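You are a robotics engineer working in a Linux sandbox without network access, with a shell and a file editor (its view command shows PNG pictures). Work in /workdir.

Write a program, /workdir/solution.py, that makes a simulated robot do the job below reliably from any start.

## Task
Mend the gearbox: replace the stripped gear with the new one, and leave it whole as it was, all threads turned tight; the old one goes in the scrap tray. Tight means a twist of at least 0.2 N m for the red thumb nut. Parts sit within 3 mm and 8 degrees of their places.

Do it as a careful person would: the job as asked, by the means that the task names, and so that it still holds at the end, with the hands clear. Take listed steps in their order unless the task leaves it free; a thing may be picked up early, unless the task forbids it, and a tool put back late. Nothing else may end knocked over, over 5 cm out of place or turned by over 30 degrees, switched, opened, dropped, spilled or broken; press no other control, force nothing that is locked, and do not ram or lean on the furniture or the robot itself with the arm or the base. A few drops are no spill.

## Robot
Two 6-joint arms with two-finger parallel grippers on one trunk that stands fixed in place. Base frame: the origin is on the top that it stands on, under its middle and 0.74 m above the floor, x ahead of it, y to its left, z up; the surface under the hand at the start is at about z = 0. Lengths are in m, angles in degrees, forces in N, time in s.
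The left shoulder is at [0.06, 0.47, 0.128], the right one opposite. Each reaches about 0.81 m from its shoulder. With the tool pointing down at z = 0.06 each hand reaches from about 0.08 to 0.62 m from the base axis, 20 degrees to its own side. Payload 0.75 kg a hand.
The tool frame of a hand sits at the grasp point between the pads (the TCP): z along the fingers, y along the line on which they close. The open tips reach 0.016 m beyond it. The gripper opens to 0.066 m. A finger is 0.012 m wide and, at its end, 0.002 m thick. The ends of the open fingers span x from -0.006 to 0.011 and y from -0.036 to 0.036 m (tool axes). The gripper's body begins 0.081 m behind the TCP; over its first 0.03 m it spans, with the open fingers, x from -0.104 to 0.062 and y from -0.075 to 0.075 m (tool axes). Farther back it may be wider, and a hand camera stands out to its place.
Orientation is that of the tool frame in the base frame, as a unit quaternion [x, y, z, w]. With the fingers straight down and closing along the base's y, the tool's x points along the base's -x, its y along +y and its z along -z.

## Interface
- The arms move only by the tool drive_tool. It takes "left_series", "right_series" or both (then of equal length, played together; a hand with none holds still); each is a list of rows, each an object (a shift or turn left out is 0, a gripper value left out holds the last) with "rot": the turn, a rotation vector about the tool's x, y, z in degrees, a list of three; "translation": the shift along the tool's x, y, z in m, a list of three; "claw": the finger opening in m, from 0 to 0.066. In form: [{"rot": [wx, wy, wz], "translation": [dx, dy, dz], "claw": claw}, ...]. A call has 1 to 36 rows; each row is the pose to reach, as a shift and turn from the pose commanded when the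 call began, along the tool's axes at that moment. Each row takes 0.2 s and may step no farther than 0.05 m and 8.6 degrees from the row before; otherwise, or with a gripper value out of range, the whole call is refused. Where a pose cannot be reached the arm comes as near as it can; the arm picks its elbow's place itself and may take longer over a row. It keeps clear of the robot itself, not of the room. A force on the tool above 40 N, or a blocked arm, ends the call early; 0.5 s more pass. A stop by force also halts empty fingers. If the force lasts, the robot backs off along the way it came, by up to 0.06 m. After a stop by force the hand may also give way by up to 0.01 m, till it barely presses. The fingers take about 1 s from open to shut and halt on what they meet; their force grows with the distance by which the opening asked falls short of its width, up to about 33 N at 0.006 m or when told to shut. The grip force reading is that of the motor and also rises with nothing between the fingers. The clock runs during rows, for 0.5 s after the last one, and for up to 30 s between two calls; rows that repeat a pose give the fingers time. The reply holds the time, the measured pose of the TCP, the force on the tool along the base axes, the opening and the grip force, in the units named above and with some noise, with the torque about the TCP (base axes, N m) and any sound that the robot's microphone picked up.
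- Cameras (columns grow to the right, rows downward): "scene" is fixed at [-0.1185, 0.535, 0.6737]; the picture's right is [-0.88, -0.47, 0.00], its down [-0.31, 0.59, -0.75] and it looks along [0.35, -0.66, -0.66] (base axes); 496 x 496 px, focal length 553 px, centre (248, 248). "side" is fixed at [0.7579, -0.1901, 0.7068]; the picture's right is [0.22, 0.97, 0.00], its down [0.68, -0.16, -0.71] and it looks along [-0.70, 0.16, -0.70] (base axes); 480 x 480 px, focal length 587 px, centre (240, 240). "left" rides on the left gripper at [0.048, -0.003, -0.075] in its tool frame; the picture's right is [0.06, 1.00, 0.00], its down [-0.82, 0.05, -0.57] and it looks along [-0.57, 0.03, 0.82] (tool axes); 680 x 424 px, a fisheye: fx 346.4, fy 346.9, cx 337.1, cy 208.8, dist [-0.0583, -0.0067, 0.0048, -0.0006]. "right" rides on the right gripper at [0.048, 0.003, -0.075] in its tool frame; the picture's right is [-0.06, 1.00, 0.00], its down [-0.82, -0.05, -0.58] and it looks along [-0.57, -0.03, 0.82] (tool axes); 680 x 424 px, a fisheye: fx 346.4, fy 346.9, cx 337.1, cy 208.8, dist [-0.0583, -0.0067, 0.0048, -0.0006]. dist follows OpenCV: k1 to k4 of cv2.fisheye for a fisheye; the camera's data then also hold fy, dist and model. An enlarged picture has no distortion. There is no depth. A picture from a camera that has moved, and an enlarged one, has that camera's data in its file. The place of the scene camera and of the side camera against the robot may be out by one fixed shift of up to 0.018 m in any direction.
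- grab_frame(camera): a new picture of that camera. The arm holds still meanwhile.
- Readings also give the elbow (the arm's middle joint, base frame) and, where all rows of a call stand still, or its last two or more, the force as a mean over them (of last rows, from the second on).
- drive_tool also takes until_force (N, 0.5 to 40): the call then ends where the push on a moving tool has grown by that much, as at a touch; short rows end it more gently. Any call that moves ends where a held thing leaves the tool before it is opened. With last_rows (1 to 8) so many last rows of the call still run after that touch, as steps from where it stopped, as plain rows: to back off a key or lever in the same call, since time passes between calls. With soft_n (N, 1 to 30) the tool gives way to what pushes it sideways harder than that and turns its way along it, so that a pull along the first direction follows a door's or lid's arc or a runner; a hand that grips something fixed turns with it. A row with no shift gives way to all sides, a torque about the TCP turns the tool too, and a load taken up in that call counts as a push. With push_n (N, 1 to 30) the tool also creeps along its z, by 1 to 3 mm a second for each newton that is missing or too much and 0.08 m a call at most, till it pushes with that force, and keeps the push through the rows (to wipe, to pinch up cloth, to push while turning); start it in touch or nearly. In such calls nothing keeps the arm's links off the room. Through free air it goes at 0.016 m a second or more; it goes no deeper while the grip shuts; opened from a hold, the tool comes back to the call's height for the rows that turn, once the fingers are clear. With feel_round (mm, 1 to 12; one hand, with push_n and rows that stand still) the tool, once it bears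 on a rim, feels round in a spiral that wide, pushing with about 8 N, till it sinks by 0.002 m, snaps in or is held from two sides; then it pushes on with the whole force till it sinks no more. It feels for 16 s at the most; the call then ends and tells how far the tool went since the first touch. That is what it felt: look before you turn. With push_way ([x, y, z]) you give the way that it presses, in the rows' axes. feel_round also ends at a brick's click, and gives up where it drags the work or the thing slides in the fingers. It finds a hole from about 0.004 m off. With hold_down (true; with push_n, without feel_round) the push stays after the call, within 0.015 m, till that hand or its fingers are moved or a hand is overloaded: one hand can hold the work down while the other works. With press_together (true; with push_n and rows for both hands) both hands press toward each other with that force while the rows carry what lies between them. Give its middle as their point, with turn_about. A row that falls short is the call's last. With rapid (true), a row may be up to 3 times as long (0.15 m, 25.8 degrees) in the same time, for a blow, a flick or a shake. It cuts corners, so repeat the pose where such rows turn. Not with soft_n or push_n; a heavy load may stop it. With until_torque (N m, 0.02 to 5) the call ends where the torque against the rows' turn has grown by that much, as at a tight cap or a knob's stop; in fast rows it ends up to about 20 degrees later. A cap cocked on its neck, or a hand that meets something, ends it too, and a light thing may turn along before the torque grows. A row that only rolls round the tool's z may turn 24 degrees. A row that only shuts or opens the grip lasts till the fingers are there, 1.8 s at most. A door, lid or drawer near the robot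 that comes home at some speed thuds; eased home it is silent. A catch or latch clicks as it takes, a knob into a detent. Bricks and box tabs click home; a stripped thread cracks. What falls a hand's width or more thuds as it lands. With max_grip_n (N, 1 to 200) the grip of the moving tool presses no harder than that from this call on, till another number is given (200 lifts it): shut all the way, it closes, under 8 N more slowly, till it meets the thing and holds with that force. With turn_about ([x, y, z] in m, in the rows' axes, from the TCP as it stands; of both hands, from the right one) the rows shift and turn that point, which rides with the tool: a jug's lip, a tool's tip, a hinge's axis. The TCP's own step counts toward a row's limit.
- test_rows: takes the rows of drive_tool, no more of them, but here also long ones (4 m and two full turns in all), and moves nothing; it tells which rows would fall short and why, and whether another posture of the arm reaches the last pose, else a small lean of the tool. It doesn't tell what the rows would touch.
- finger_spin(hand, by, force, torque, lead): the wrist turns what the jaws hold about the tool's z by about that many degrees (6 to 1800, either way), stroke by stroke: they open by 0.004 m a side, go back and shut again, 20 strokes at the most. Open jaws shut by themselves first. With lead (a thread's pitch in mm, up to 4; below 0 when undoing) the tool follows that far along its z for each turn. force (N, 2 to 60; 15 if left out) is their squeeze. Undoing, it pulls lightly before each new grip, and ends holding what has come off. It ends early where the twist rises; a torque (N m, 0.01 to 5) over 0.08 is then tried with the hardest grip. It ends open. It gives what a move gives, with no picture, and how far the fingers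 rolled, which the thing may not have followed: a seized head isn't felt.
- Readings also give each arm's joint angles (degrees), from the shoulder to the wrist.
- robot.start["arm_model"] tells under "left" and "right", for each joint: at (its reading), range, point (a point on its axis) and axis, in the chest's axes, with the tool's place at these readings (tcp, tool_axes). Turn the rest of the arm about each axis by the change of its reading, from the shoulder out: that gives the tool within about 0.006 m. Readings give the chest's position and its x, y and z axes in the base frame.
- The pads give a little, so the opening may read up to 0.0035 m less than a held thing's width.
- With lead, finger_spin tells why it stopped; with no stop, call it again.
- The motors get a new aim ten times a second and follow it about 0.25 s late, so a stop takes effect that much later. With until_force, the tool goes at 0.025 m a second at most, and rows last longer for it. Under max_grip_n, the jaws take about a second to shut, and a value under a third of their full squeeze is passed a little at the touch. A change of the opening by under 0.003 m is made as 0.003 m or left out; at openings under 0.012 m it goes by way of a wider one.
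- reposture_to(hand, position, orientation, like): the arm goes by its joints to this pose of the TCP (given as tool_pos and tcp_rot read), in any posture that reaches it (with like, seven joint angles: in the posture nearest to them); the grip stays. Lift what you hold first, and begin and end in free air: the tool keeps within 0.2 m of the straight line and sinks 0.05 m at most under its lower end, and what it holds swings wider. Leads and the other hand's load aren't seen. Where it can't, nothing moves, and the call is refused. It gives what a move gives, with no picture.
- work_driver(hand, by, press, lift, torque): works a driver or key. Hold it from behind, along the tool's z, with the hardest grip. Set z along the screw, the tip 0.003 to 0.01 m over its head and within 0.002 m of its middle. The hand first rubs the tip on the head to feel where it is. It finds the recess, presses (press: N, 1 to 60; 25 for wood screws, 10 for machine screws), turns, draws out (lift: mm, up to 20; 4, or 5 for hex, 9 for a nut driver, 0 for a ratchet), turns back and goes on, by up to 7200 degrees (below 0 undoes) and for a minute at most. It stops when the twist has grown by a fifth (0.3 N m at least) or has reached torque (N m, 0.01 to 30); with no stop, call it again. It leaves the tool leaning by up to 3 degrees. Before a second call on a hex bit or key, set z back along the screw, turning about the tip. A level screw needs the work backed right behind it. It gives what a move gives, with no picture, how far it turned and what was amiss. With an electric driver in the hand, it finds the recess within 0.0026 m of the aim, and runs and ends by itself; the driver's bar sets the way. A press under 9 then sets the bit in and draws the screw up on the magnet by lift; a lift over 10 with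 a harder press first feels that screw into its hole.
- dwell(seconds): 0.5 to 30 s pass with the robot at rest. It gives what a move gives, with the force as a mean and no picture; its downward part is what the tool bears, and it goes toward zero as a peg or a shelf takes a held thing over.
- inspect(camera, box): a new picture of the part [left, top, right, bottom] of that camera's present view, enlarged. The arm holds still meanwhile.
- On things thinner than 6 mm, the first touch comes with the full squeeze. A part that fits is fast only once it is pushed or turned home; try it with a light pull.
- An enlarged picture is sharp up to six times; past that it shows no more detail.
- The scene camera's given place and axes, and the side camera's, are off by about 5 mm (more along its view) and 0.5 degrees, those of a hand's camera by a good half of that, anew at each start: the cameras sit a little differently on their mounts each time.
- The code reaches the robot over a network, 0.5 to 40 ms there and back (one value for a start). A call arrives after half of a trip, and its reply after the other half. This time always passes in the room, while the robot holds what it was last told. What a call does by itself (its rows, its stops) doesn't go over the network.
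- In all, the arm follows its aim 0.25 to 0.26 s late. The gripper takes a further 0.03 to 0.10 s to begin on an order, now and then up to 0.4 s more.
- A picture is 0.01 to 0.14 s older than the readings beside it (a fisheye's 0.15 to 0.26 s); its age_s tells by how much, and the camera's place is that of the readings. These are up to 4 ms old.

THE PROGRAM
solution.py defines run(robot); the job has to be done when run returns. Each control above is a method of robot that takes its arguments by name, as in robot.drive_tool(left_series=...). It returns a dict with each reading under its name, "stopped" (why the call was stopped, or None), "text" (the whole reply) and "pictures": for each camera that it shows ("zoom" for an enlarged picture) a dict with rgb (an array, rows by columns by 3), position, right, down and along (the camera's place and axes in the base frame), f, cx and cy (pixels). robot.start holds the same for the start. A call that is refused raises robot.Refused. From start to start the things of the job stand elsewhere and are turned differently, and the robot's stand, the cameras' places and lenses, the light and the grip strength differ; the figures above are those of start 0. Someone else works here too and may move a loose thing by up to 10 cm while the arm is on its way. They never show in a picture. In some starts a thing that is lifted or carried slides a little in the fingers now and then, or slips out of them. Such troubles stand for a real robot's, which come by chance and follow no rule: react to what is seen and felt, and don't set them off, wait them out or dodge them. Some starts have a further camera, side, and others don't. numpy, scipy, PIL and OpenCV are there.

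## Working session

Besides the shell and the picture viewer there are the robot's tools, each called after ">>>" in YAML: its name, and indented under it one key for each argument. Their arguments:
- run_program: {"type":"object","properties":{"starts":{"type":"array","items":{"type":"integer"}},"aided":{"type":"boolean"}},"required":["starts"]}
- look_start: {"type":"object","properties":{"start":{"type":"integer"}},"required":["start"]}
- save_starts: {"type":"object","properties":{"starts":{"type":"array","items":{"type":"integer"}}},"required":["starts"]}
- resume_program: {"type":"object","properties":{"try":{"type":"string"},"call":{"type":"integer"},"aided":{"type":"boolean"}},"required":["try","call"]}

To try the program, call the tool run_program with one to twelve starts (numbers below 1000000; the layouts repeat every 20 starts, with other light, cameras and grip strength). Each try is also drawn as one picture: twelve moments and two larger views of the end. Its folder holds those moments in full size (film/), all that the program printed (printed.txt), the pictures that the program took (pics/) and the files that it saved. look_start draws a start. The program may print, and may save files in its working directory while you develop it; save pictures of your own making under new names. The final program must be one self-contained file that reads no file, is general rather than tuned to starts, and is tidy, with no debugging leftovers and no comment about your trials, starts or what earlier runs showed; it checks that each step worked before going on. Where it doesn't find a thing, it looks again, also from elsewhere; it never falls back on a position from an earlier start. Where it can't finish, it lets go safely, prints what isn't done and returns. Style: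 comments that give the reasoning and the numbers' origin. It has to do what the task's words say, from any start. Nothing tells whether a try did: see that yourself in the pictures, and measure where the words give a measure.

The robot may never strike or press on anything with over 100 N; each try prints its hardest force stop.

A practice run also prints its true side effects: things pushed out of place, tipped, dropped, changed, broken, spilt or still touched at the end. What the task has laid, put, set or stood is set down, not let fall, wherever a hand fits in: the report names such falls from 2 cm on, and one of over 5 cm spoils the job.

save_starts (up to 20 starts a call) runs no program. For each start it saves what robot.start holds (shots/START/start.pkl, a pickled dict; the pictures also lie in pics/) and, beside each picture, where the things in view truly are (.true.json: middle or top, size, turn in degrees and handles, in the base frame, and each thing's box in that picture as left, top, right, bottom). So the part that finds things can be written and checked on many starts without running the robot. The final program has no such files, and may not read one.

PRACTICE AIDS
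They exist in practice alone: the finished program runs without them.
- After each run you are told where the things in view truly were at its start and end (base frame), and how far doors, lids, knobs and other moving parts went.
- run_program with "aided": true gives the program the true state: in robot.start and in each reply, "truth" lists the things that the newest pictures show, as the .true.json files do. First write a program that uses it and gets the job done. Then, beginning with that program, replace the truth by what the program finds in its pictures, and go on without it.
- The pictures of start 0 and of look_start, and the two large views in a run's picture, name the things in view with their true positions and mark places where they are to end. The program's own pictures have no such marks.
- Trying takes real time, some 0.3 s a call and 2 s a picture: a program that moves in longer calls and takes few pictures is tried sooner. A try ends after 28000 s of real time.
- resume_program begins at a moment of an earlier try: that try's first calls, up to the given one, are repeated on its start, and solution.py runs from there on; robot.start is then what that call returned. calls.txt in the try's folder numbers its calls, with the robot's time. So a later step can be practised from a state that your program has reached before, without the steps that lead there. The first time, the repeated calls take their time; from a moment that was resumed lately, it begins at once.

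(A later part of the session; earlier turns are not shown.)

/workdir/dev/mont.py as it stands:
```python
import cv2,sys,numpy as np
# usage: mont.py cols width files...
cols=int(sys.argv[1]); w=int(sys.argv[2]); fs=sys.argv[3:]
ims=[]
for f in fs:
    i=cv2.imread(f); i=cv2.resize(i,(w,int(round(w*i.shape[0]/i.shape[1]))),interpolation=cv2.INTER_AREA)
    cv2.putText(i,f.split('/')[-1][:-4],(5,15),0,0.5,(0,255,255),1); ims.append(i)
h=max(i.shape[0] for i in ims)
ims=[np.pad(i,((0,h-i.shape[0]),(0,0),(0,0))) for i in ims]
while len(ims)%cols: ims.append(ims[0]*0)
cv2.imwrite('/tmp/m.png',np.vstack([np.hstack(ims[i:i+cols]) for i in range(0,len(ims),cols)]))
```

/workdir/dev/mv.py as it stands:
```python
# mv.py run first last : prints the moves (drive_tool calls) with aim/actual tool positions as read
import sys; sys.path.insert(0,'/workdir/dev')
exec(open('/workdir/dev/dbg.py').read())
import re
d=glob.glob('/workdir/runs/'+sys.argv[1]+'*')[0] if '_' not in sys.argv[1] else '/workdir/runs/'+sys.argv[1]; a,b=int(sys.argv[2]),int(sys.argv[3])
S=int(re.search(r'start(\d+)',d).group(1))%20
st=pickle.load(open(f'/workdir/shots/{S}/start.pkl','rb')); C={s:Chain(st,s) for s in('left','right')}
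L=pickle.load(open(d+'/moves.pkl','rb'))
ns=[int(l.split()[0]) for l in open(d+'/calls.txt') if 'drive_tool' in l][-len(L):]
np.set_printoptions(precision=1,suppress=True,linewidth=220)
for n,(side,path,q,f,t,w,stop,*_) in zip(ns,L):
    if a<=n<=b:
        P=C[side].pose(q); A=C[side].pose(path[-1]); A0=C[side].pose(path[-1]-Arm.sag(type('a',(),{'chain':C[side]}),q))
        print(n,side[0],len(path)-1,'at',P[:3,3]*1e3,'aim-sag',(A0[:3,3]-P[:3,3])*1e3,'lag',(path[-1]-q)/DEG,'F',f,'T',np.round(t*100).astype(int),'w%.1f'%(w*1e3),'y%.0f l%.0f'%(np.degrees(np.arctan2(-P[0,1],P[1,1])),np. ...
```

```bash
cd /workdir; python3 dev/mv.py 027_start10 196 232; sed -n '/CK 04/,/232/p' runs/027_start10/log.txt
```

```text
196 r 9 at [346.6 -46.2 109.7] aim-sag [-0.1  1.8 14. ] lag [ 0.1 -2.9 -0.5 -0.  -0.   0.1] F [ 0.3 -0.7 -6.1] T [ 18 -22   1] w29.3 y-90 l3 
197 r 1 at [345.5 -47.4 121.9] aim-sag [ 0.2  0.9 13.3] lag [ 0.1 -2.6 -1.  -0.1  0.6  0. ] F [-0.9 -1.2 -5.7] T [ 22 -17   3] w29.3 y-90 l2 
198 r 36 at [230.  -30.8 123.7] aim-sag [-1.4 -1.2  8.2] lag [ 0.1 -2.8  0.3 -0.  -0.3 -0.5] F [ 4.1  8.5 -1.1] T [11  0  1] w29.3 y167 l3 
199 r 16 at [196.6 -34.1  66.1] aim-sag [ -1.   -2.4 -10.6] lag [ 0.  -0.2  0.  -0.  -0.1 -0.2] F [1.7 1.9 3.6] T [-31  14  -4] w29.3 y-119 l3 
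202 r 5 at [197.1 -34.   32.1] aim-sag [ -1.2  -3.8 -10.9] lag [-0.1 -0.1 -0.   0.2  0.1 -0.5] F [0.1 2.5 3.7] T [-31   0   0] w29.3 y-119 l3 
203 r 9 at [197.1 -34.6  21. ] aim-sag [ -1.   -3.6 -15.7] lag [-0.1  0.4  0.2  0.1 -0.8 -0.3] F [-1.3 -2.6 15.2] T [-47  -5 -14] w29.3 y-118 l3 
204 r 1 at [197.2 -34.6  21. ] aim-sag [-1.  -2.6 -8.2] lag [-0.  -0.4 -0.1  0.2 -0.  -0.2] F [1.5 6.6 8.2] T [-40  -2   1] w29.3 y-118 l3 
205 r 1 at [196.7 -35.2  20. ] aim-sag [-0.5 -2.  -7.2] lag [-0.1 -0.5 -0.2  0.1  0.1 -0.2] F [1.4 3.3 3. ] T [-27   2   1] w42.2 y-118 l2 
206 r 7 at [196.  -38.5  45. ] aim-sag [ 1.   3.5 10.3] lag [ 0.  -2.3 -0.9 -0.1  0.4  0.1] F [ 0.6 -0.8 -6.2] T [29 -9  3] w42.2 y-119 l2 
209 r 6 at [195.6 -41.4 121.2] aim-sag [ 0.6  2.4 11.5] lag [ 0.  -2.2 -1.3 -0.   0.6  0.3] F [ 0.1 -0.6 -5. ] T [ 24 -13   1] w42.2 y-119 l2 
210 r 30 at [350.6 -77.4 114.1] aim-sag [ -0.   -1.  -11.6] lag [-0.1 -0.2 -0.1 -0.  -0.2  0.1] F [1.4 2.5 4.4] T [-22  17  -1] w31.2 y52 l3 
213 r 6 at [351.1 -76.8  84.5] aim-sag [ -1.3  -1.9 -11.6] lag [-0.  -0.3  0.1  0.1 -0.2 -0.4] F [1.3 2.3 5.4] T [-20  25  -4] w31.2 y52 l3 
214 r 6 at [350.6 -77.   70.5] aim-sag [ -1.3  -2.2 -11.7] lag [-0.1 -0.3  0.1  0.1 -0.3 -0.3] F [1.6 1.8 3.8] T [-18  23  -4] w31.2 y53 l3 
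215 r 1 at [350.6 -76.8  70.3] aim-sag [ -1.3  -2.4 -11.5] lag [-0.1 -0.3  0.1  0.1 -0.1 -0.3] F [2.2 1.8 9.7] T [-33  14  -2] w19.9 y53 l3 
216 r 8 at [350.6 -77.3  73.8] aim-sag [ 0.   0.3 12.2] lag [ 0.  -2.7 -0.6 -0.   0.6 -0.1] F [ 2.2  1.6 -8.1] T [ 35 -32   3] w19.7 y53 l3 
217 r 5 at [350.6 -77.   70.6] aim-sag [-0.7  0.1  2.5] lag [ 0.  -1.9 -0.1  0.2 -0.1 -0.1] F [ 8.6 10.2  2.9] T [-23  28  -4] w19.7 y53 l4 
218 r 1 at [350.6 -77.1  70.6] aim-sag [-0.6  0.2  2.5] lag [ 0.  -1.8 -0.1  0.1 -0.  -0.1] F [5.4 6.8 0. ] T [-20  19  -8] w19.7 y53 l4 
219 r 1 at [350.4 -76.6  70.6] aim-sag [-0.4 -0.4  2.5] lag [ 0.  -1.8 -0.2  0.   0.1 -0.1] F [5.  7.9 0.4] T [-27  10   0] w30.7 y53 l4 
220 r 9 at [349.9 -78.5 107.9] aim-sag [ 0.3  1.3 13.2] lag [ 0.1 -2.7 -0.8 -0.1  0.4  0. ] F [ 0.  -0.2 -6.2] T [ 23 -15  -2] w30.7 y53 l3 
221 r 1 at [348.5 -80.5 120.9] aim-sag [ 0.7  1.6 12.4] lag [ 0.1 -2.3 -1.3 -0.   0.7  0.1] F [-0.5  0.6 -6.2] T [ 17 -20  -3] w30.7 y53 l3 
222 r 5 at [351.2 -79.  116.2] aim-sag [ -0.4   0.1 -13.5] lag [ 0.  -0.  -0.   0.  -0.5  0.1] F [0.9 2.3 3.9] T [-22  12  -4] w30.7 y52 l3 
225 r 7 at [351.6 -78.2  83.8] aim-sag [ -2.3  -0.4 -11.9] lag [ 0.2 -0.2  0.  -0.  -0.3  0. ] F [0.7 1.4 3.9] T [-25  16  -1] w30.7 y53 l3 
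226 r 6 at [350.1 -77.5  70. ] aim-sag [ -1.6  -1.  -12. ] lag [ 0.  -0.2 -0.   0.1 -0.3 -0.1] F [1.8 0.9 4.2] T [-21  22  -5] w30.7 y53 l3 
227 r 1 at [350.1 -77.6  69.6] aim-sag [ -1.6  -0.9 -11.6] lag [ 0.  -0.2 -0.1  0.2 -0.2 -0.1] F [-0.8  0.3  7.9] T [-8 19  1] w19.7 y53 l3 
228 r 8 at [350.1 -77.6  73.4] aim-sag [-0.5  0.3 11.9] lag [ 0.1 -2.7 -0.5 -0.   0.6 -0. ] F [ 2.1  2.9 -8.9] T [ 33 -32   6] w19.7 y53 l3 
229 r 5 at [350.  -77.4  70.6] aim-sag [-0.8  0.4  1.7] lag [ 0.1 -1.9  0.2 -0.  -0.5 -0. ] F [ 6.3  7.4 -0.8] T [-19  21  -7] w19.7 y53 l3 
230 r 1 at [350.  -77.4  70.6] aim-sag [-0.9  0.5  2.5] lag [ 0.1 -1.9 -0.  -0.  -0.2 -0. ] F [ 2.3  3.6 -2.5] T [-4 13 -5] w19.7 y53 l3 
231 r 1 at [349.2 -76.9  70.9] aim-sag [-0.1 -0.   2.2] lag [-0.  -1.9 -0.   0.  -0.3 -0.1] F [ 2.8  2.9 -1.7] T [-3  8 -1] w30.7 y53 l3 
232 r 9 at [348.  -79.5 107.3] aim-sag [ 1.   2.  13.4] lag [ 0.  -2.5 -1.1  0.   0.5  0.1] F [-0.1  0.3 -5.8] T [ 22 -19  -1] w30.7 y53 l3 
[208 402] CK 04 call 208 t 402.0
[208 402] take output gear None
     v212 right [(0.98, 298), (0.84, 149)]
[215 417] draw_off output gear right
[217 421] let_go output gear right
[220 425] TROUBLE the output gear is still fast
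[220 425] Again: the output gear is still fast.
[220 425] take output gear None
     v224 right [(0.97, 302), (0.85, 151)]
[227 434] draw_off output gear right
[229 437] let_go output gear right
[232 442] TROUBLE the output gear is still fast
```

```bash
cd /workdir; grep -v "^     v" runs/027_start15/log.txt | tail -22 | tr '\n' ';'; ls runs/027_start15/v4[0-9]*; python3 dev/mont.py 3 640 runs/027_start9/v{439,442,475}.jpg $(ls runs/027_start15/v4*.jpg | tail -3)
```

```text
[400 707] take second nut None;[410 725] put_on second nut right;[420 739] let_go second nut right;[425 744] tighten second nut None;[437 761]    stroke 0.04 0.0259 0 False;[439 766]    stroke -0.15 0.0244 7 True;[440 767]      step 0.17 0.0244 6;[441 768]      step 0.22 0.0244 5;[442 768]      step 0.23 0.0244 4;[443 769]      step 0.28 0.0244 3;[444 770]      step 0.26 0.0244 2;[445 770]      step 0.35 0.0244 1;[446 771]      step 0.29 0.0244 0;[448 776]    stroke -0.24 0.0248 23 True;[449 776]      step 0.2 0.0248 22;[450 777]      step 0.23 0.0248 21;[451 778]      step 0.29 0.0248 20;[452 778]      step 0.3 0.0248 19;[453 779]      step 0.41 0.0248 18;[458 784] nut at 0.07892392985923759;[458 784] CK 13 call 458 t 783.7;[460 789] CK 14 call 460 t 789.0;runs/027_start15/v400.jpg
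runs/027_start15/v405.jpg
runs/027_start15/v414.jpg
runs/027_start15/v425.jpg
runs/027_start15/v428.jpg
runs/027_start15/v458.jpg
```

View /tmp/m.png

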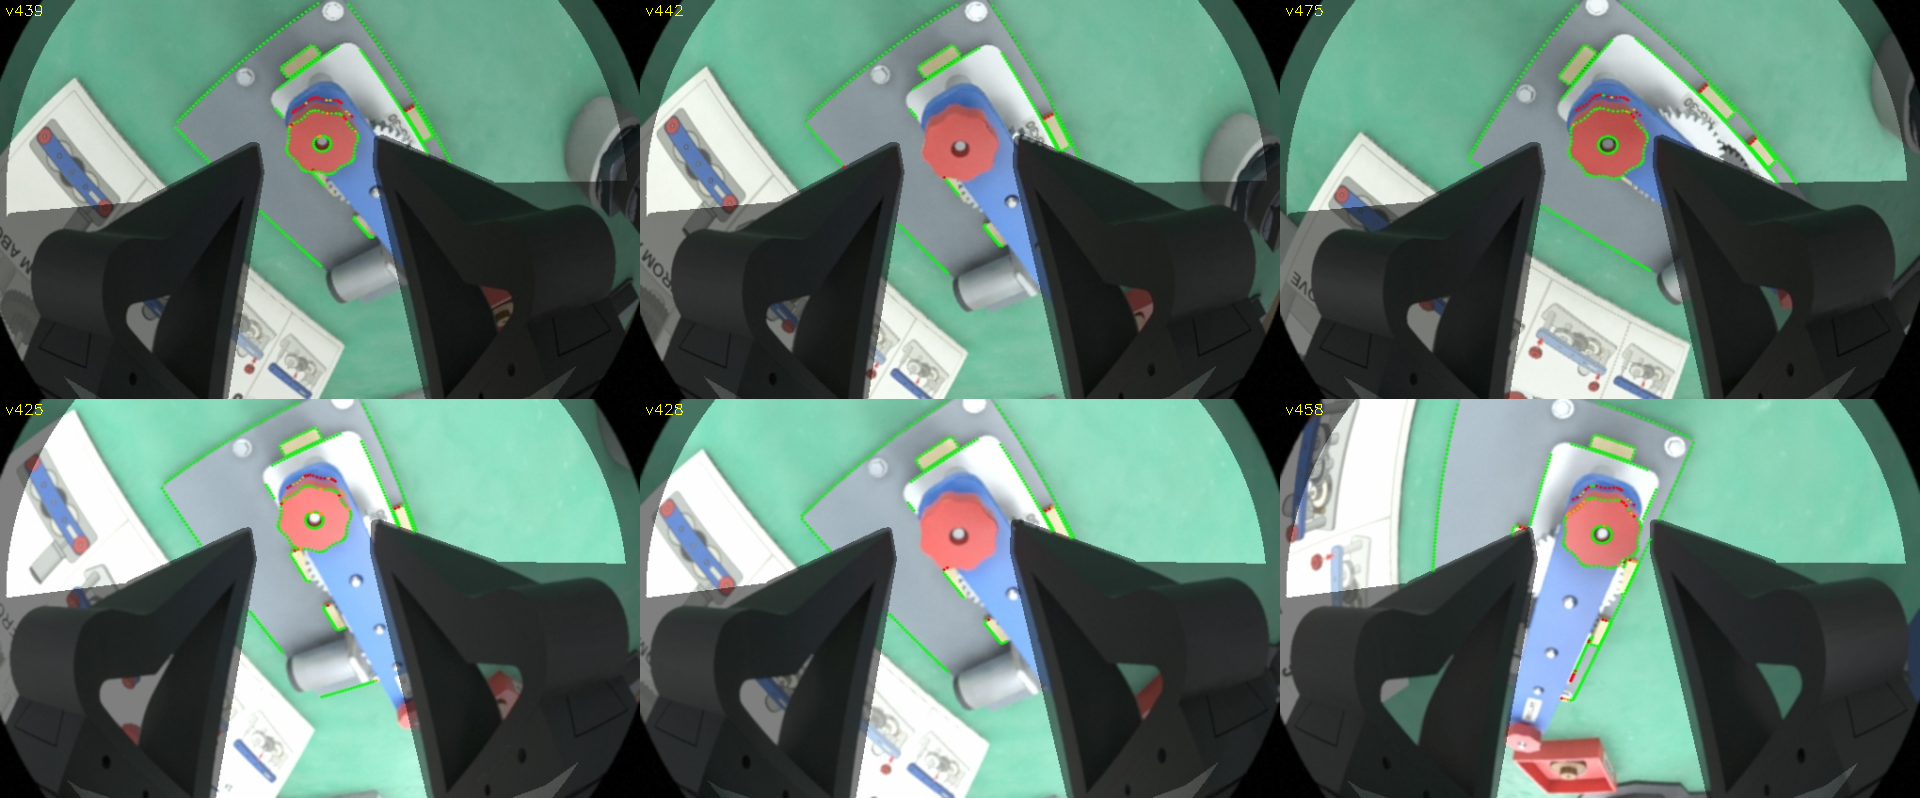

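```bash
cd /workdir; python3 dev/mv.py 027_start2 175 207 | cut -c1-170; grep -n "TROUBLE\|CK\|  v[12]" runs/027_start2/log.txt | sed -n '8,34p' | cut -c1-110
```

```text
175 r 7 at [203.9 -92.8  71.4] aim-sag [-1.2 -1.7 -8.4] lag [ 0.  -0.2 -0.   0.1 -0.1 -0.1] F [0.7 1.4 3.5] T [-19  13   1] w31.4 y67 l3 
176 r 3 at [203.4 -92.5  72.4] aim-sag [-1.2  1.2 -3.6] lag [ 0.1 -0.5 -0.6  0.2  0.1  0.1] F [-2.7 -8.9 -1.7] T [ 18 -14   1] w31.4 y67 l3 
177 r 1 at [203.2 -92.3  72.9] aim-sag [-1.   1.  -4.2] lag [ 0.1 -0.5 -0.4  0.2 -0.1  0.1] F [-3.6 -8.8 -0.8] T [ 21 -13   0] w19.8 y67 l3 
178 r 8 at [203.1 -92.4  76.9] aim-sag [-0.4  2.  10.7] lag [ 0.1 -2.4 -0.8  0.1  0.7  0.2] F [ 1.3  4.  -8.1] T [ 28 -16   5] w19.8 y67 l4 
179 r 5 at [202.8 -92.2  73. ] aim-sag [-1.4 -2.1 -9.1] lag [ 0.1 -0.3  0.2  0.  -0.3  0.1] F [0.9 2.1 9. ] T [-26  -2   2] w19.8 y67 l3 
180 r 1 at [202.8 -92.2  73. ] aim-sag [-1.1 -1.5 -6.8] lag [ 0.1 -0.5  0.   0.  -0.2  0.1] F [1.1 1.6 7.3] T [-22   1   5] w19.8 y67 l3 
181 r 1 at [202.9 -92.   72.8] aim-sag [-1.2 -1.7 -6.6] lag [ 0.1 -0.5  0.   0.  -0.1  0.1] F [0.5 1.9 2.4] T [-22   5   5] w30.9 y67 l3 
182 r 9 at [202.4 -93.2 113.3] aim-sag [-0.1  2.3  9.1] lag [ 0.1 -2.2 -0.7  0.   0.1  0.2] F [-0.3 -0.5 -4.6] T [ 19 -13  -3] w30.9 y68 l4 
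183 r 1 at [201.8 -94.7 124.9] aim-sag [0.  2.6 9.2] lag [ 0.1 -2.  -1.1  0.   0.4  0.1] F [ 0.1  0.5 -5.3] T [ 17 -12   3] w30.9 y68 l4 
184 r 5 at [202.4 -91.9 116.4] aim-sag [-1.3 -1.  -9.5] lag [ 0.1 -0.2  0.2 -0.1 -0.4  0.2] F [-0.2  1.6  4.7] T [-22   1   1] w30.9 y68 l3 
187 r 7 at [203.2 -92.1  86.3] aim-sag [-0.2 -2.5 -9.4] lag [-0.2 -0.1  0.   0.1 -0.1 -0.1] F [0.5 1.6 2.3] T [-17  14   2] w30.9 y67 l3 
188 r 6 at [203.  -92.9  71.4] aim-sag [ 0.1 -2.1 -8.8] lag [-0.2 -0.  -0.2  0.1  0.1  0.1] F [-0.1  1.4  4.1] T [-20  12  -1] w30.9 y67 l3 
189 r 1 at [202.7 -93.1  70.4] aim-sag [ 0.4 -1.9 -7.8] lag [-0.2 -0.2 -0.2  0.1  0.1  0.1] F [-2.9 -3.6  2.9] T [ 17 -14   0] w19.8 y67 l3 
190 r 8 at [202.8 -93.1  74.1] aim-sag [ 0.8  1.4 11. ] lag [-0.  -2.5 -0.7  0.   0.6  0.1] F [ 0.7  1.3 -8. ] T [ 22 -12  -1] w19.8 y67 l4 
191 r 5 at [202.8 -93.2  71.4] aim-sag [-1.6 -0.5 -0.1] lag [ 0.2 -1.6  0.2 -0.  -0.5  0.2] F [ 3.6  5.9 -1.1] T [-16  10  -2] w19.8 y67 l3 
192 r 1 at [202.7 -93.3  71.4] aim-sag [-0.8 -0.3  1.1] lag [ 0.1 -1.5 -0.  -0.  -0.1  0.2] F [ 1.2  3.2 -2.2] T [ 7  3 -3] w19.8 y67 l3 
193 r 1 at [202.7 -93.3  71.3] aim-sag [-0.8 -0.4  1.2] lag [ 0.1 -1.5 -0.1 -0.  -0.1  0.2] F [ 2.7  5.4 -0.6] T [-15  10   1] w30.9 y67 l3 
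194 r 9 at [201.6 -94.6 110.5] aim-sag [0.4 2.5 9.5] lag [ 0.1 -2.1 -1.  -0.   0.3 -0.2] F [ 0.4  0.2 -5.6] T [18 -6  1] w30.9 y67 l4 
195 r 1 at [201.1 -95.6 124.5] aim-sag [0.1 2.  9.4] lag [ 0.1 -2.1 -1.  -0.   0.5  0.2] F [ 1.3  0.2 -6.3] T [ 16 -13   1] w30.9 y68 l4 
196 r 5 at [202.8 -91.8 115.5] aim-sag [-1.2 -1.3 -9. ] lag [ 0.1 -0.3  0.1  0.1 -0.2  0.2] F [1.3 1.3 3.6] T [-21   7  -2] w30.9 y68 l3 
199 r 6 at [203.3 -92.4  85.6] aim-sag [-0.2 -2.3 -8.7] lag [-0.1 -0.1 -0.1  0.   0.1 -0.1] F [0.3 0.9 3.2] T [-23   3   4] w30.9 y67 l3 
200 r 6 at [203.7 -92.2  71.6] aim-sag [-0.7 -2.7 -8.7] lag [-0.1 -0.2  0.1  0.1 -0.1  0.1] F [0.1 0.5 3.1] T [-19   7   1] w30.9 y67 l3 
201 r 1 at [203.4 -92.4  70.5] aim-sag [-0.4 -2.5 -7.6] lag [-0.1 -0.4  0.1  0.  -0.1  0.1] F [-1.2 -2.1  3.9] T [16 -9  3] w19.8 y67 l3 
202 r 8 at [203.2 -92.3  74.6] aim-sag [ 1.2  1.2 10.6] lag [-0.1 -2.5 -0.7 -0.   0.5  0.1] F [ 0.2  4.4 -9. ] T [ 21 -17  -2] w19.8 y67 l4 
203 r 11 at [202.7 -93.4 107.3] aim-sag [ 1.1  1.8 10.9] lag [-0.  -2.5 -0.7 -0.   0.1 -0. ] F [ 0.6  4.6 -6.4] T [-14   7  -1] w19.8 y68 l4 
204 r 3 at [202.7 -94.7 133. ] aim-sag [ 0.3  1.8 11.8] lag [ 0.1 -2.6 -0.8 -0.   0.2  0.2] F [ 0.1  0.9 -7.3] T [18 -6  0] w19.8 y68 l5 
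205 r 15 at [ 234.5 -299.6   75.3] aim-sag [-1.  -1.3 -3.6] lag [-0.1 -0.1 -0.1  0.  -0.   0. ] F [-0.8  0.7  1.1] T [-12   9   1] w19.8 y36 l4 
36:     v162 right [(0.96, 120), (0.97, 38), (0.97, 38)]
38:     v169 right [(0.95, 18), (0.95, 18), (0.98, 134)]
39:[169 340] CK 04 call 169 t 340.4
41:     v173 right [(0.97, 262), (0.85, 150)]
44:[182 363] TROUBLE the output gear is still fast
47:     v186 right [(0.97, 260), (0.87, 154)]
50:[194 379] TROUBLE the output gear is still fast
53:     v198 right [(0.98, 260), (0.9, 159)]
56:     v207 right [(0.96, 127), (1.0, 34), (1.0, 34)]
58:     v214 right [(1.0, 30), (1.0, 30), (0.96, 166)]
59:[214 408] CK 05 call 214 t 407.7
61:     v218 right [(0.96, 297), (0.83, 147)]
64:[226 427] TROUBLE the middle gear is still fast
67:     v230 right [(0.96, 299), (0.79, 140)]
70:[238 444] TROUBLE the middle gear is still fast
73:     v242 right [(0.97, 303), (0.81, 144)]
76:[250 460] TROUBLE the middle gear is still fast
79:     v254 right [(0.98, 303), (0.82, 145)]
82:[262 477] TROUBLE the middle gear is still fast
85:     v266 right [(0.98, 302), (0.81, 144)]
88:[274 493] TROUBLE the middle gear is still fast
91:     v278 right [(0.98, 301), (0.84, 149)]
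94:[286 509] TROUBLE the middle gear is still fast
97:     v290 right [(0.97, 297), (0.84, 149)]
100:[298 526] TROUBLE the middle gear is still fast
109:[319 558] CK 06 call 319 t 557.5
117:[342 598] CK 07 call 342 t 597.5
```

```bash
cd /workdir; for s in 2 16 1; do echo $s; grep "  v[0-9]" runs/027_start$s/log.txt | awk '{print $1,$3,$5,$7}' | tr -d '[(,' | tr '\n' ';'; echo; done
```

```text
2
v004 0.98 0.53 0.53;v007 0.85  ;v011 1.0 0.93 ;v014 0.98  ;v018 1.0 0.97 ;v021 1.0 1.0 ;v024 0.98 0.99 ;v028 0.99 0.99 ;v031 0.99 0.98 ;v034 1.0 1.0 ;v038 0.98  ;v073 0.95 0.67 ;v085 0.72 0.87 ;v092 1.0 0.79 ;v097 0.98  ;v133 0.97 0.67 ;v142 0.63 0.76 ;v149 0.83 0.79 ;v153 0.94 0.88 ;v162 0.96 0.97 0.97;v169 0.95 0.95 0.98;v173 0.97 0.85 ;v186 0.97 0.87 ;v198 0.98 0.9 ;v207 0.96 1.0 1.0;v214 1.0 1.0 0.96;v218 0.96 0.83 ;v230 0.96 0.79 ;v242 0.97 0.81 ;v254 0.98 0.82 ;v266 0.98 0.81 ;v278 0.98 0.84 ;v290 0.97 0.84 ;v302 0.97 0.82 ;v312 0.98 0.87 0.91;v319 0.71 0.71 0.91;v324 0.97 0.7 ;v335 0.7 1.0 1.0;v342 1.0 0.76 ;v347 0.66 0.92 ;v354 0.88 0.93 ;v364 0.95 0.85 ;v368 1.0 1.0 0.94;v375 0.87 0.94 ;v383 0.94 0.79 ;v387 1.0 1.0 0.96;v394 0.87 0.99 ;v402 0.97 0.85 ;v406 1.0 1.0 0.99;v413 0.95 0.95 ;v423 0.95 0.91 ;v428 0.92 0.77 ;v435 0.72 0.97 ;v447 0.93 0.6 ;v450 0.94  ;v528 0.94 0.65 ;v533 0.74 0.73 ;v543 0.71 0.97 ;v554 0.97 0.69 ;v557 0.97  ;v577 0.5 0.5 0.31;
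16
v004 1.0 0.87 ;v007 0.98  ;v011 1.0 0.79 ;v014 1.0  ;v018 1.0 0.13 1.0;v021 1.0 0.99 ;v024 0.9 0.98 ;v028 1.0 0.96 ;v031 1.0 0.99 ;v034 0.99 1.0 ;v038 0.99  ;v073 0.98 0.61 ;v082 0.7 0.94 ;v089 0.87 0.75 ;v094 0.97  ;v129 0.95 0.71 ;v138 0.63 0.73 ;v145 0.85 0.83 ;v150 0.98 0.89 ;v161 0.93 0.69 ;v168 0.7 0.99 ;v173 0.97 0.87 ;v185 0.97 0.88 ;v196 0.97 0.76 ;v203 0.78 0.95 ;v207 0.96 0.81 ;v219 0.96 0.77 ;v228 0.91 0.78 ;v235 0.77 0.95 ;v240 0.96 0.65 ;v253 0.96 0.64 ;v268 0.97 0.66 ;v278 0.67 0.0 0.0;v285 0.0 0.0 0.77;v290 0.82 0.95 ;v297 0.93 1.0 ;v305 0.94 0.99 ;v316 0.99 0.9 ;v320 0.91 0.93 ;v327 0.86 0.95 ;v336 0.97 0.77 ;v340 0.81 0.93 ;v347 0.87 0.99 ;v361 0.96 0.82 ;v366 0.68 1.0 ;v373 0.95 0.98 ;v382 0.97 0.86 ;v386 0.88 0.78 ;v393 0.66 0.98 ;v403 0.98 0.66 ;v406 0.99  ;v455 0.62 0.62 0.3;v460 0.35 0.35 0.79;v467 0.62 0.74 ;v480 0.67 0.56 ;v483 0.67  ;v532 0.37 0.36 0.32;
1
v004 1.0 0.61 0.61;v007 0.85  ;v012 0.99 0.84 ;v015 0.99  ;v019 1.0 1.0 ;v022 0.99 1.0 ;v025 0.97 0.99 ;v029 0.94 1.0 ;v032 1.0 0.99 ;v035 1.0 0.99 ;v039 0.98  ;v072 0.98 0.69 ;v081 0.72 0.71 ;v088 0.8 0.79 ;v093 0.98  ;v145 1.0 0.76 ;v156 0.64 0.98 ;v163 0.99 0.75 ;v168 0.98 0.86 ;v181 0.99 0.87 ;v194 0.98 0.86 ;v205 0.9 0.79 ;v212 0.98 1.0 ;v216 0.98 0.8 ;v225 0.95 0.0 0.0;v232 0.0 0.0 0.95;v236 0.97 0.81 ;v245 0.95 0.0 0.0;v252 0.0 0.0 0.91;v256 0.94 0.65 ;v266 0.63 0.82 1.0;v273 0.87 0.75 ;v278 0.71 0.95 ;v287 0.9 0.87 ;v298 0.93 0.82 ;v309 0.93 0.88 ;v320 0.91 0.88 ;v325 0.89 0.89 ;v333 0.97 0.76 ;v338 0.0 0.0 0.04;v342 0.95  ;v345 0.0 0.0 0.89;v352 0.93 0.99 ;v360 0.96 0.76 ;v364 0.0 0.0 0.95;v371 0.89 0.99 ;v379 0.97 0.84 ;v383 0.98 0.99 ;v392 0.92 0.0 0.0;v399 0.0 0.0 1.0;v403 0.0 0.0 1.0;v410 0.9 0.85 0.85;v417 0.0 0.0 0.99;v421 0.0 0.0 0.99;v429 0.93 0.92 ;v437 0.96 0.88 ;v441 0.79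 0.79 ;v448 0.73 0.96 ;v456 0.98 0.72 ;v459 0.97  ;v483 0.98 0.62 ;v489 0.99 0.77 ;v500 0.7 1.0 ;v511 0.99 0.75 ;v514 0.97  ;v586 0.41 0.41 0.48;
```

```bash
cd /workdir; python3 dev/mv.py 027_start2 558 577 | cut -c1-200; echo; python3 dev/mv.py 027_start16 407 452 | cut -c1-200 | awk 'NR<6 || NR>22'; echo;  python3 dev/mv.py 027_start7 95 146 | cut -c1-200 | head -24
```

```text
558 r 5 at [ 200.2 -140.8  115.8] aim-sag [-2.1 -1.9 -7.7] lag [ 0.  -0.3  0.3  0.3 -0.2 -0.2] F [-1.5 -0.6  2. ] T [-18   3   4] w38.4 y68 l3 
559 r 7 at [ 200.3 -141.1   96.1] aim-sag [-2.4 -1.9 -7.8] lag [ 0.2 -0.2  0.2  0.1 -0.1 -0.1] F [0.5 0.7 3.7] T [-23   7   4] w38.4 y67 l3 
560 r 4 at [ 200.6 -140.7   94.5] aim-sag [-2.7 -2.3 -6.3] lag [ 0.2 -0.4  0.1  0.1  0.2 -0.5] F [0.  0.9 2.1] T [-7 -8  2] w38.4 y157 l3 
561 r 9 at [ 200.5 -140.9   94.3] aim-sag [-2.6 -2.1 -6. ] lag [ 0.2 -0.4  0.1  0.1  0.1  0.9] F [0.4 1.6 1.6] T [-18  -4   7] w26.2 y-22 l3 
562 r 9 at [ 200.7 -141.8   93.5] aim-sag [-2.8 -1.2 -5.2] lag [ 0.2 -0.4 -0.   0.2  0.1 -0.9] F [-0.2 -2.1  0.3] T [22 -3 -3] w38.2 y156 l3 
563 r 9 at [ 200.2 -140.7   93.1] aim-sag [-2.3 -2.3 -4.8] lag [ 0.2 -0.5  0.   0.   0.3  0.9] F [-0.2  1.8 -0.6] T [-14   1   5] w26.2 y-22 l3 
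564 r 9 at [ 200.4 -141.3   92.7] aim-sag [-2.5 -1.7 -4.5] lag [ 0.2 -0.6 -0.   0.1  0.2 -0.8] F [0.  1.2 2.4] T [-6  9 -2] w38.2 y156 l3 
565 r 9 at [ 200.6 -140.8   92.2] aim-sag [-2.7 -2.2 -4. ] lag [ 0.2 -0.6 -0.1  0.1  0.5  0.6] F [-0.8 -0.5 -0.3] T [-11  -9   8] w26.2 y-22 l3 
566 r 9 at [ 200.1 -142.    92.1] aim-sag [-2.2 -1.  -3.9] lag [ 0.2 -0.6 -0.1  0.2  0.1 -0.8] F [-0.1  0.3  1.3] T [-13  12   2] w38.2 y156 l4 
567 r 9 at [ 200.4 -140.8   92. ] aim-sag [-2.5 -2.2 -3.8] lag [ 0.1 -0.7  0.   0.1  0.3 37.1] F [-0.4  0.1 -0.9] T [ -1  -3 -12] w26.1 y14 l3 stopped in row 8 (right hand):
568 r 1 at [ 200.4 -140.8   92. ] aim-sag [-2.5 -2.2 -3.8] lag [ 0.1 -0.7 -0.   0.1  0.4  2.2] F [0.7 2.4 2. ] T [-27   9  21] w26.1 y9 l3 
569 r 1 at [ 200.4 -140.8   92. ] aim-sag [-2.5 -2.2 -3.8] lag [ 0.1 -0.7 -0.   0.2  0.4  2.3] F [-1.2 -2.4 -3.6] T [19 -1 14] w26.1 y2 l3 
570 r 8 at [ 200.9 -141.1   92.1] aim-sag [-3.  -1.9 -3.9] lag [ 0.2 -0.7 -0.   0.3  0.3  0.9] F [-0.3 -0.5 -0.1] T [-4  4  1] w38.1 y158 l3 
571 r 9 at [ 202.5 -141.2   92.2] aim-sag [-4.6 -1.8 -4. ] lag [  0.3  -0.6  -0.    0.6   0.5 153.3] F [0.4 1.5 1.3] T [ 45 -31 -43] w25.6 y131 l3 stopped in row 4 (right hand):
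572 r 1 at [ 201.5 -140.8   91.9] aim-sag [-3.6 -2.2 -3.7] lag [-0.1 -0.7 -0.   0.9  0.5  7.4] F [-0.3 -0.2  0.3] T [ 43 -49  45] w25.6 y128 l3 
573 r 1 at [ 202.6 -141.2   92.1] aim-sag [-3.5 -1.3 -4. ] lag [ 0.2 -0.7  0.   0.4  0.2  2.9] F [-0.9  0.4  1.7] T [ 20  -4 -50] w25.6 y130 l3 
574 r 1 at [ 204.2 -138.4   92.1] aim-sag [-5.1 -4.1 -4. ] lag [ 0.2 -0.7  0.1  0.5  1.1  4.1] F [ 1.3  4.3 -6.7] T [  6 -16 -28] w36.3 y132 l2 
575 r 7 at [ 204.  -138.6  114.8] aim-sag [-1.7  1.4 12.1] lag [ 0.1 -2.6 -0.9  0.4  0.8  4.8] F [  1.5   2.6 -11.2] T [ -3 -15 -11] w37.4 y137 l2 

407 l 3 at [250.8  89.9 117.1] aim-sag [-0.1  2.4 -9.7] lag [-0.2 -0.5  0.4  0.3 -0.4  0.1] F [ 0.9 -1.7  4.3] T [19  6 -2] w38.0 y-59 l3 
408 l 8 at [251.1  89.8  97.2] aim-sag [-0.4  3.1 -9.8] lag [-0.1 -0.3  0.2 -0.1 -0.1  0.1] F [ 0.1 -2.   4.5] T [20  6  4] w38.0 y-58 l3 
409 l 4 at [251.   90.9  95.6] aim-sag [-0.3  2.1 -8.2] lag [-0.1 -0.4 -0.  -0.1 -0.   0.7] F [-0.5  2.2  1.7] T [ 1 -1  0] w38.0 y31 l3 
410 l 9 at [250.7  89.7  94.9] aim-sag [-0.   3.3 -7.5] lag [-0.1 -0.4 -0.  -0.2  0.3 -0.4] F [-0.1 -0.9  1.8] T [3 9 6] w26.0 y-148 l3 
411 l 9 at [251.1  90.9  94.2] aim-sag [-0.4  2.  -6.8] lag [-0.1 -0.5 -0.1  0.   0.2  0.6] F [-1.1  1.1  0.8] T [-11   2   0] w38.0 y31 l3 
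429 l 9 at [229.5  85.4  97.4] aim-sag [ 21.2   7.6 -10. ] lag [-2.  -0.1 -0.2 -2.2 -1.  -1.5] F [-0.1  0.2  1.6] T [22 17  0] w0.0 y-148 l6 
430 l 9 at [228.5  84.4  97.3] aim-sag [22.2  8.5 -9.9] lag [-2.1 -0.1 -0.2 -2.5 -1.  -0.2] F [-1.2  0.6  1.7] T [ 3  1 -1] w38.0 y31 l6 
431 l 9 at [224.7  83.5  97.2] aim-sag [26.   9.4 -9.8] lag [-2.4 -0.2 -0.2 -2.8 -1.2 -1.5] F [-3.1  0.8  4.2] T [13  8 -2] w0.0 y-148 l6 
432 l 9 at [228.6  83.5  96.8] aim-sag [22.1  9.5 -9.4] lag [-2.2 -0.3  0.  -2.4 -1.   0. ] F [ 1.8 -2.2  2.8] T [ 2  4 -2] w38.0 y30 l6 
433 l 9 at [225.1  83.2  96.5] aim-sag [25.6  9.8 -9.1] lag [-2.6 -0.3 -0.  -2.5 -1.2 -1.5] F [-3.5  1.5  1.4] T [-8 -1  5] w0.0 y-149 l6 
434 l 9 at [227.8  83.4  95.6] aim-sag [22.9  9.5 -8.2] lag [-2.1 -0.4 -0.1 -2.7 -0.9  0.3] F [-1.  -1.4  1.8] T [-10 -11  -8] w38.0 y30 l6 
435 l 9 at [224.6  84.5  95.3] aim-sag [26.1  8.5 -7.9] lag [-2.4 -0.4 -0.3 -2.7 -1.3 -1.4] F [-4.4  2.7  1.6] T [ 4 10  1] w0.0 y-149 l6 
436 l 9 at [227.3  82.6  95.6] aim-sag [23.4 10.3 -8.2] lag [-2.2 -0.5 -0.  -2.7 -0.8  0.2] F [ 0.7 -6.7  2.7] T [ 4 -3 -3] w38.0 y30 l6 
437 l 9 at [224.8  83.6  95.4] aim-sag [25.9  9.3 -8. ] lag [-2.4 -0.4 -0.1 -2.9 -1.3 -1.6] F [-2.5  1.2 -0.1] T [-1  4  3] w0.0 y-148 l6 
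438 l 9 at [228.7  85.3  94.5] aim-sag [22.   7.7 -7.1] lag [-2.1 -0.4 -0.3 -2.4 -1.   0.1] F [-1.4  0.9 -0.3] T [11  9  1] w38.0 y30 l6 
439 l 9 at [229.1  85.5  94.4] aim-sag [21.6  7.4 -7. ] lag [-2.  -0.5 -0.3 -2.3 -1.  -1.4] F [-0.2  1.2  1.3] T [8 9 4] w0.0 y-148 l6 
440 l 9 at [228.9  85.2  94.4] aim-sag [21.8  7.8 -7. ] lag [-2.1 -0.5 -0.2 -2.3 -1.   0.1] F [-0.1 -0.2  1.3] T [-4  1 -4] w38.0 y30 l6 
441 l 9 at [228.1  85.8  94.5] aim-sag [22.6  7.1 -7.1] lag [-2.1 -0.5 -0.2 -2.3 -1.3 -1.6] F [-1.1  0.4  0.6] T [13 12  0] w0.0 y-148 l6 
442 l 9 at [228.1  84.4  94.3] aim-sag [22.6  8.6 -6.9] lag [-2.1 -0.5 -0.3 -2.6 -0.8  0.2] F [-0.7  1.4  0.5] T [-18  -3   0] w38.0 y30 l6 
443 l 9 at [228.6  85.4  94.2] aim-sag [22.1  7.5 -6.8] lag [-2.  -0.5 -0.2 -2.4 -1.1 -1.4] F [0.3 0.  1.1] T [9 7 0] w0.0 y-148 l6 
444 l 9 at [228.2  85.   94.1] aim-sag [22.5  8.  -6.7] lag [-2.1 -0.5 -0.3 -2.4 -0.9 -0.1] F [-0.6 -1.1 -0.7] T [ 1 -8  1] w38.0 y30 l6 
445 l 9 at [228.7  85.6  94.4] aim-sag [22.   7.3 -7. ] lag [-2.1 -0.5 -0.2 -2.3 -1.1 -1.3] F [-2.8  4.7 -1.5] T [-18 -10   2] w0.0 y-148 l6 
446 l 9 at [228.1  84.6  94.3] aim-sag [22.6  8.3 -6.9] lag [-2.2 -0.5 -0.2 -2.4 -1.   0.1] F [ 0.9 -3.   1.9] T [16  4 -1] w38.0 y30 l6 
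447 l 9 at [228.3  85.1  94.3] aim-sag [22.4  7.8 -6.9] lag [-2.1 -0.5 -0.2 -2.4 -1.1 -1.1] F [-0.5  1.6  0.1] T [ 5 -3 -3] w0.0 y-149 l6 
448 l 9 at [229.7  85.   93.9] aim-sag [21.   8.  -6.5] lag [-2.  -0.5 -0.3 -2.2 -0.8 -0.4] F [-0.4  0.1  0.7] T [-4  2 -2] w38.0 y31 l6 
449 l 9 at [228.8  85.2  94.6] aim-sag [21.9  7.8 -7.2] lag [-2.  -0.5 -0.2 -2.4 -1.  -1.3] F [ 1.6 -3.2  0.7] T [15  9  0] w0.0 y-148 l6 
450 l 9 at [228.7  84.7  94.6] aim-sag [22.   8.3 -7.2] lag [-2.  -0.5 -0.2 -2.5 -0.9  0.1] F [-0.1  0.1  0.2] T [-5  1  5] w38.0 y30 l6 
451 l 1 at [210.   79.3  95.3] aim-sag [19.5  6.  -5.9] lag [-1.6 -0.7 -0.2 -2.5 -0.9 -0.6] F [-2.4  4.4 -1.1] T [-18 -13   5] w38.0 y30 l8 
452 l 1 at [208.8  78.9  95.3] aim-sag [20.7  6.4 -5.9] lag [-1.7 -0.7 -0.2 -2.6 -1.  -0.6] F [-0.8  2.3 -2.1] T [-15 -11   2] w38.0 y30 l8 

95 l 3 at [155.7  41.   97. ] aim-sag [-2.7  1.3  5.8] lag [ 0.4 -2.4  0.2 -0.2  0.   0.1] F [ 2.1 -4.4 -2.9] T [-20 -11   4] w38.2 y30 l6 
96 l 1 at [155.1  40.8  97.2] aim-sag [-2.1  1.5  5.6] lag [ 0.3 -2.4  0.2 -0.2  0.   0.2] F [ 2.2 -4.5 -0.4] T [-18  -2   6] w26.1 y30 l6 
97 l 8 at [155.6  39.7 106. ] aim-sag [-1.4 -2.1 11.3] lag [ 0.2 -2.5 -0.8 -0.   0.3  0.4] F [-0.3  0.2 -5.5] T [-21 -12   0] w26.1 y30 l6 
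98 l 6 at [154.9  39.2 124.5] aim-sag [-1.  -1.3  9.9] lag [ 0.2 -2.3 -0.8 -0.   0.4  0.3] F [ 0.1 -0.9 -5.6] T [-26  -9  -2] w26.1 y30 l6 
99 l 35 at [260.6 149.1  65.4] aim-sag [-1.5  1.7 -7.5] lag [ 0.2 -0.2 -0.1 -0.1 -0.   0.4] F [ 0.3 -1.4  3.5] T [21 14  7] w26.1 y-157 l9 
102 l 5 at [261.9 150.2  32.2] aim-sag [-2.9  2.4 -8.5] lag [ 0.2 -0.1  0.1  0.1 -0.2  0.7] F [-0.6 -2.   4.2] T [22  9  3] w26.1 y-155 l8 
103 l 9 at [260.2 148.9  19. ] aim-sag [ -3.    3.  -11.2] lag [ 0.1  0.2  0.3  0.2 -0.7 -0. ] F [-0.1 -0.3 17.8] T [37 14  9] w26.1 y-155 l8 
104 l 1 at [260.2 148.8  19. ] aim-sag [-1.8  2.  -5.8] lag [ 0.1 -0.5  0.1  0.1 -0.2 -0.1] F [-1.1  2.2  5.7] T [-10  -2   3] w26.1 y-155 l8 
105 l 1 at [259.6 148.6  19.1] aim-sag [-1.2  2.2 -5.9] lag [ 0.  -0.4  0.  -0.1 -0.2 -0.1] F [ 0.4 -2.6  0.8] T [20  0  3] w38.2 y-155 l8 
106 l 8 at [261.7 146.5  56.9] aim-sag [ 0.1 -2.   6.9] lag [ 0.1 -2.  -0.5  0.1  0.2 -0. ] F [-0.4  0.7 -5.9] T [-21 -12  -6] w38.2 y-155 l9 
109 l 5 at [263.2 143.6 128. ] aim-sag [-0.5 -0.1  7.1] lag [ 0.1 -2.4 -0.1  0.  -0.2  0.2] F [ 0.9 -0.3 -4.7] T [-17 -13   0] w38.2 y-155 l9 
110 l 34 at [252.4 445.8 257. ] aim-sag [-2.4  0.5  1. ] lag [-0.1 -1.3 -0.1  0.1  0.1  0.2] F [ 2.7 -1.1 -0.3] T [ -3 -27  -1] w38.2 y2 l2 
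111 r 22 at [ 147.  -135.9  123.2] aim-sag [-2.   0.6 -6.8] lag [ 0.4  0.1 -0.4 -0.   0.1  0.2] F [ 1.  -1.9  1.6] T [ 9 -2  1] w37.8 y73 l2 
114 r 3 at [ 147.4 -133.4  115.5] aim-sag [-2.8 -1.2 -8.7] lag [ 0.4 -0.2  0.4  0.  -0.6  0.8] F [0.  0.2 3.8] T [-20   5   2] w37.8 y73 l2 
115 r 3 at [ 145.6 -133.   114.1] aim-sag [-1.5 -1.3  2.9] lag [ 0.2 -1.9  0.1  0.1 -0.1  0.1] F [ 1.1  5.8 -3.2] T [18 -1  0] w37.8 y72 l2 
116 r 7 at [ 145.8 -134.3   94.1] aim-sag [ 1.3 -2.1 -7.8] lag [-0.3  0.1 -0.  -0.  -0.1 -0.3] F [-0.3  0.3  3.8] T [-19   4  -2] w37.8 y72 l2 
117 r 4 at [ 147.  -134.7   93. ] aim-sag [ 0.1 -1.7 -6.7] lag [-0.1 -0.1 -0.1 -0.  -0.   0.7] F [0.  0.6 3.8] T [-18   8  -1] w37.8 y-17 l2 
118 r 9 at [ 144.7 -133.    93.3] aim-sag [ 2.4 -3.4 -7. ] lag [-0.3 -0.2  0.1 -0.4 -0.  -0.8] F [-1.8  2.   8.3] T [ 11  15 -11] w26.1 y161 l2 
119 r 9 at [ 146.8 -134.6   91.7] aim-sag [ 0.3 -1.8 -5.4] lag [-0.1 -0.3 -0.1 -0.   0.   0.7] F [-1.6 -0.1  3.4] T [-17  -5   1] w38.2 y-17 l2 
120 r 9 at [ 145.1 -133.4   92.2] aim-sag [ 2.  -3.  -5.9] lag [-0.3 -0.3 -0.1 -0.3  0.2 -0.8] F [-1.5  2.7  6.6] T [ 1 -9 -6] w26.1 y161 l2 
121 r 9 at [ 147.  -135.5   90.9] aim-sag [ 0.1 -0.9 -4.6] lag [-0.1 -0.3 -0.3  0.   0.1  0.5] F [-0.2 -3.4 -0.4] T [16  5 -3] w38.2 y-17 l2 
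122 r 9 at [ 144.9 -133.2   91.3] aim-sag [ 2.2 -3.2 -5. ] lag [-0.3 -0.3 -0.2 -0.4  0.4 -0.8] F [-2.   3.4  5.6] T [20 -6 -3] w26.1 y161 l2 
123 r 9 at [ 147.1 -135.6   90.5] aim-sag [-0.  -0.8 -4.2] lag [-0.  -0.4 -0.3  0.   0.1  0.4] F [ 0.5 -1.1  1.2] T [-6  6 -4] w38.2 y-17 l2 
124 r 9 at [ 144.6 -133.1   90.9] aim-sag [ 2.5 -3.3 -4.6] lag [-0.3 -0.4 -0.2 -0.5  0.4 -0.7] F [-2.3  0.5  4.8] T [15 -5 -4] w26.1 y161 l2 
```

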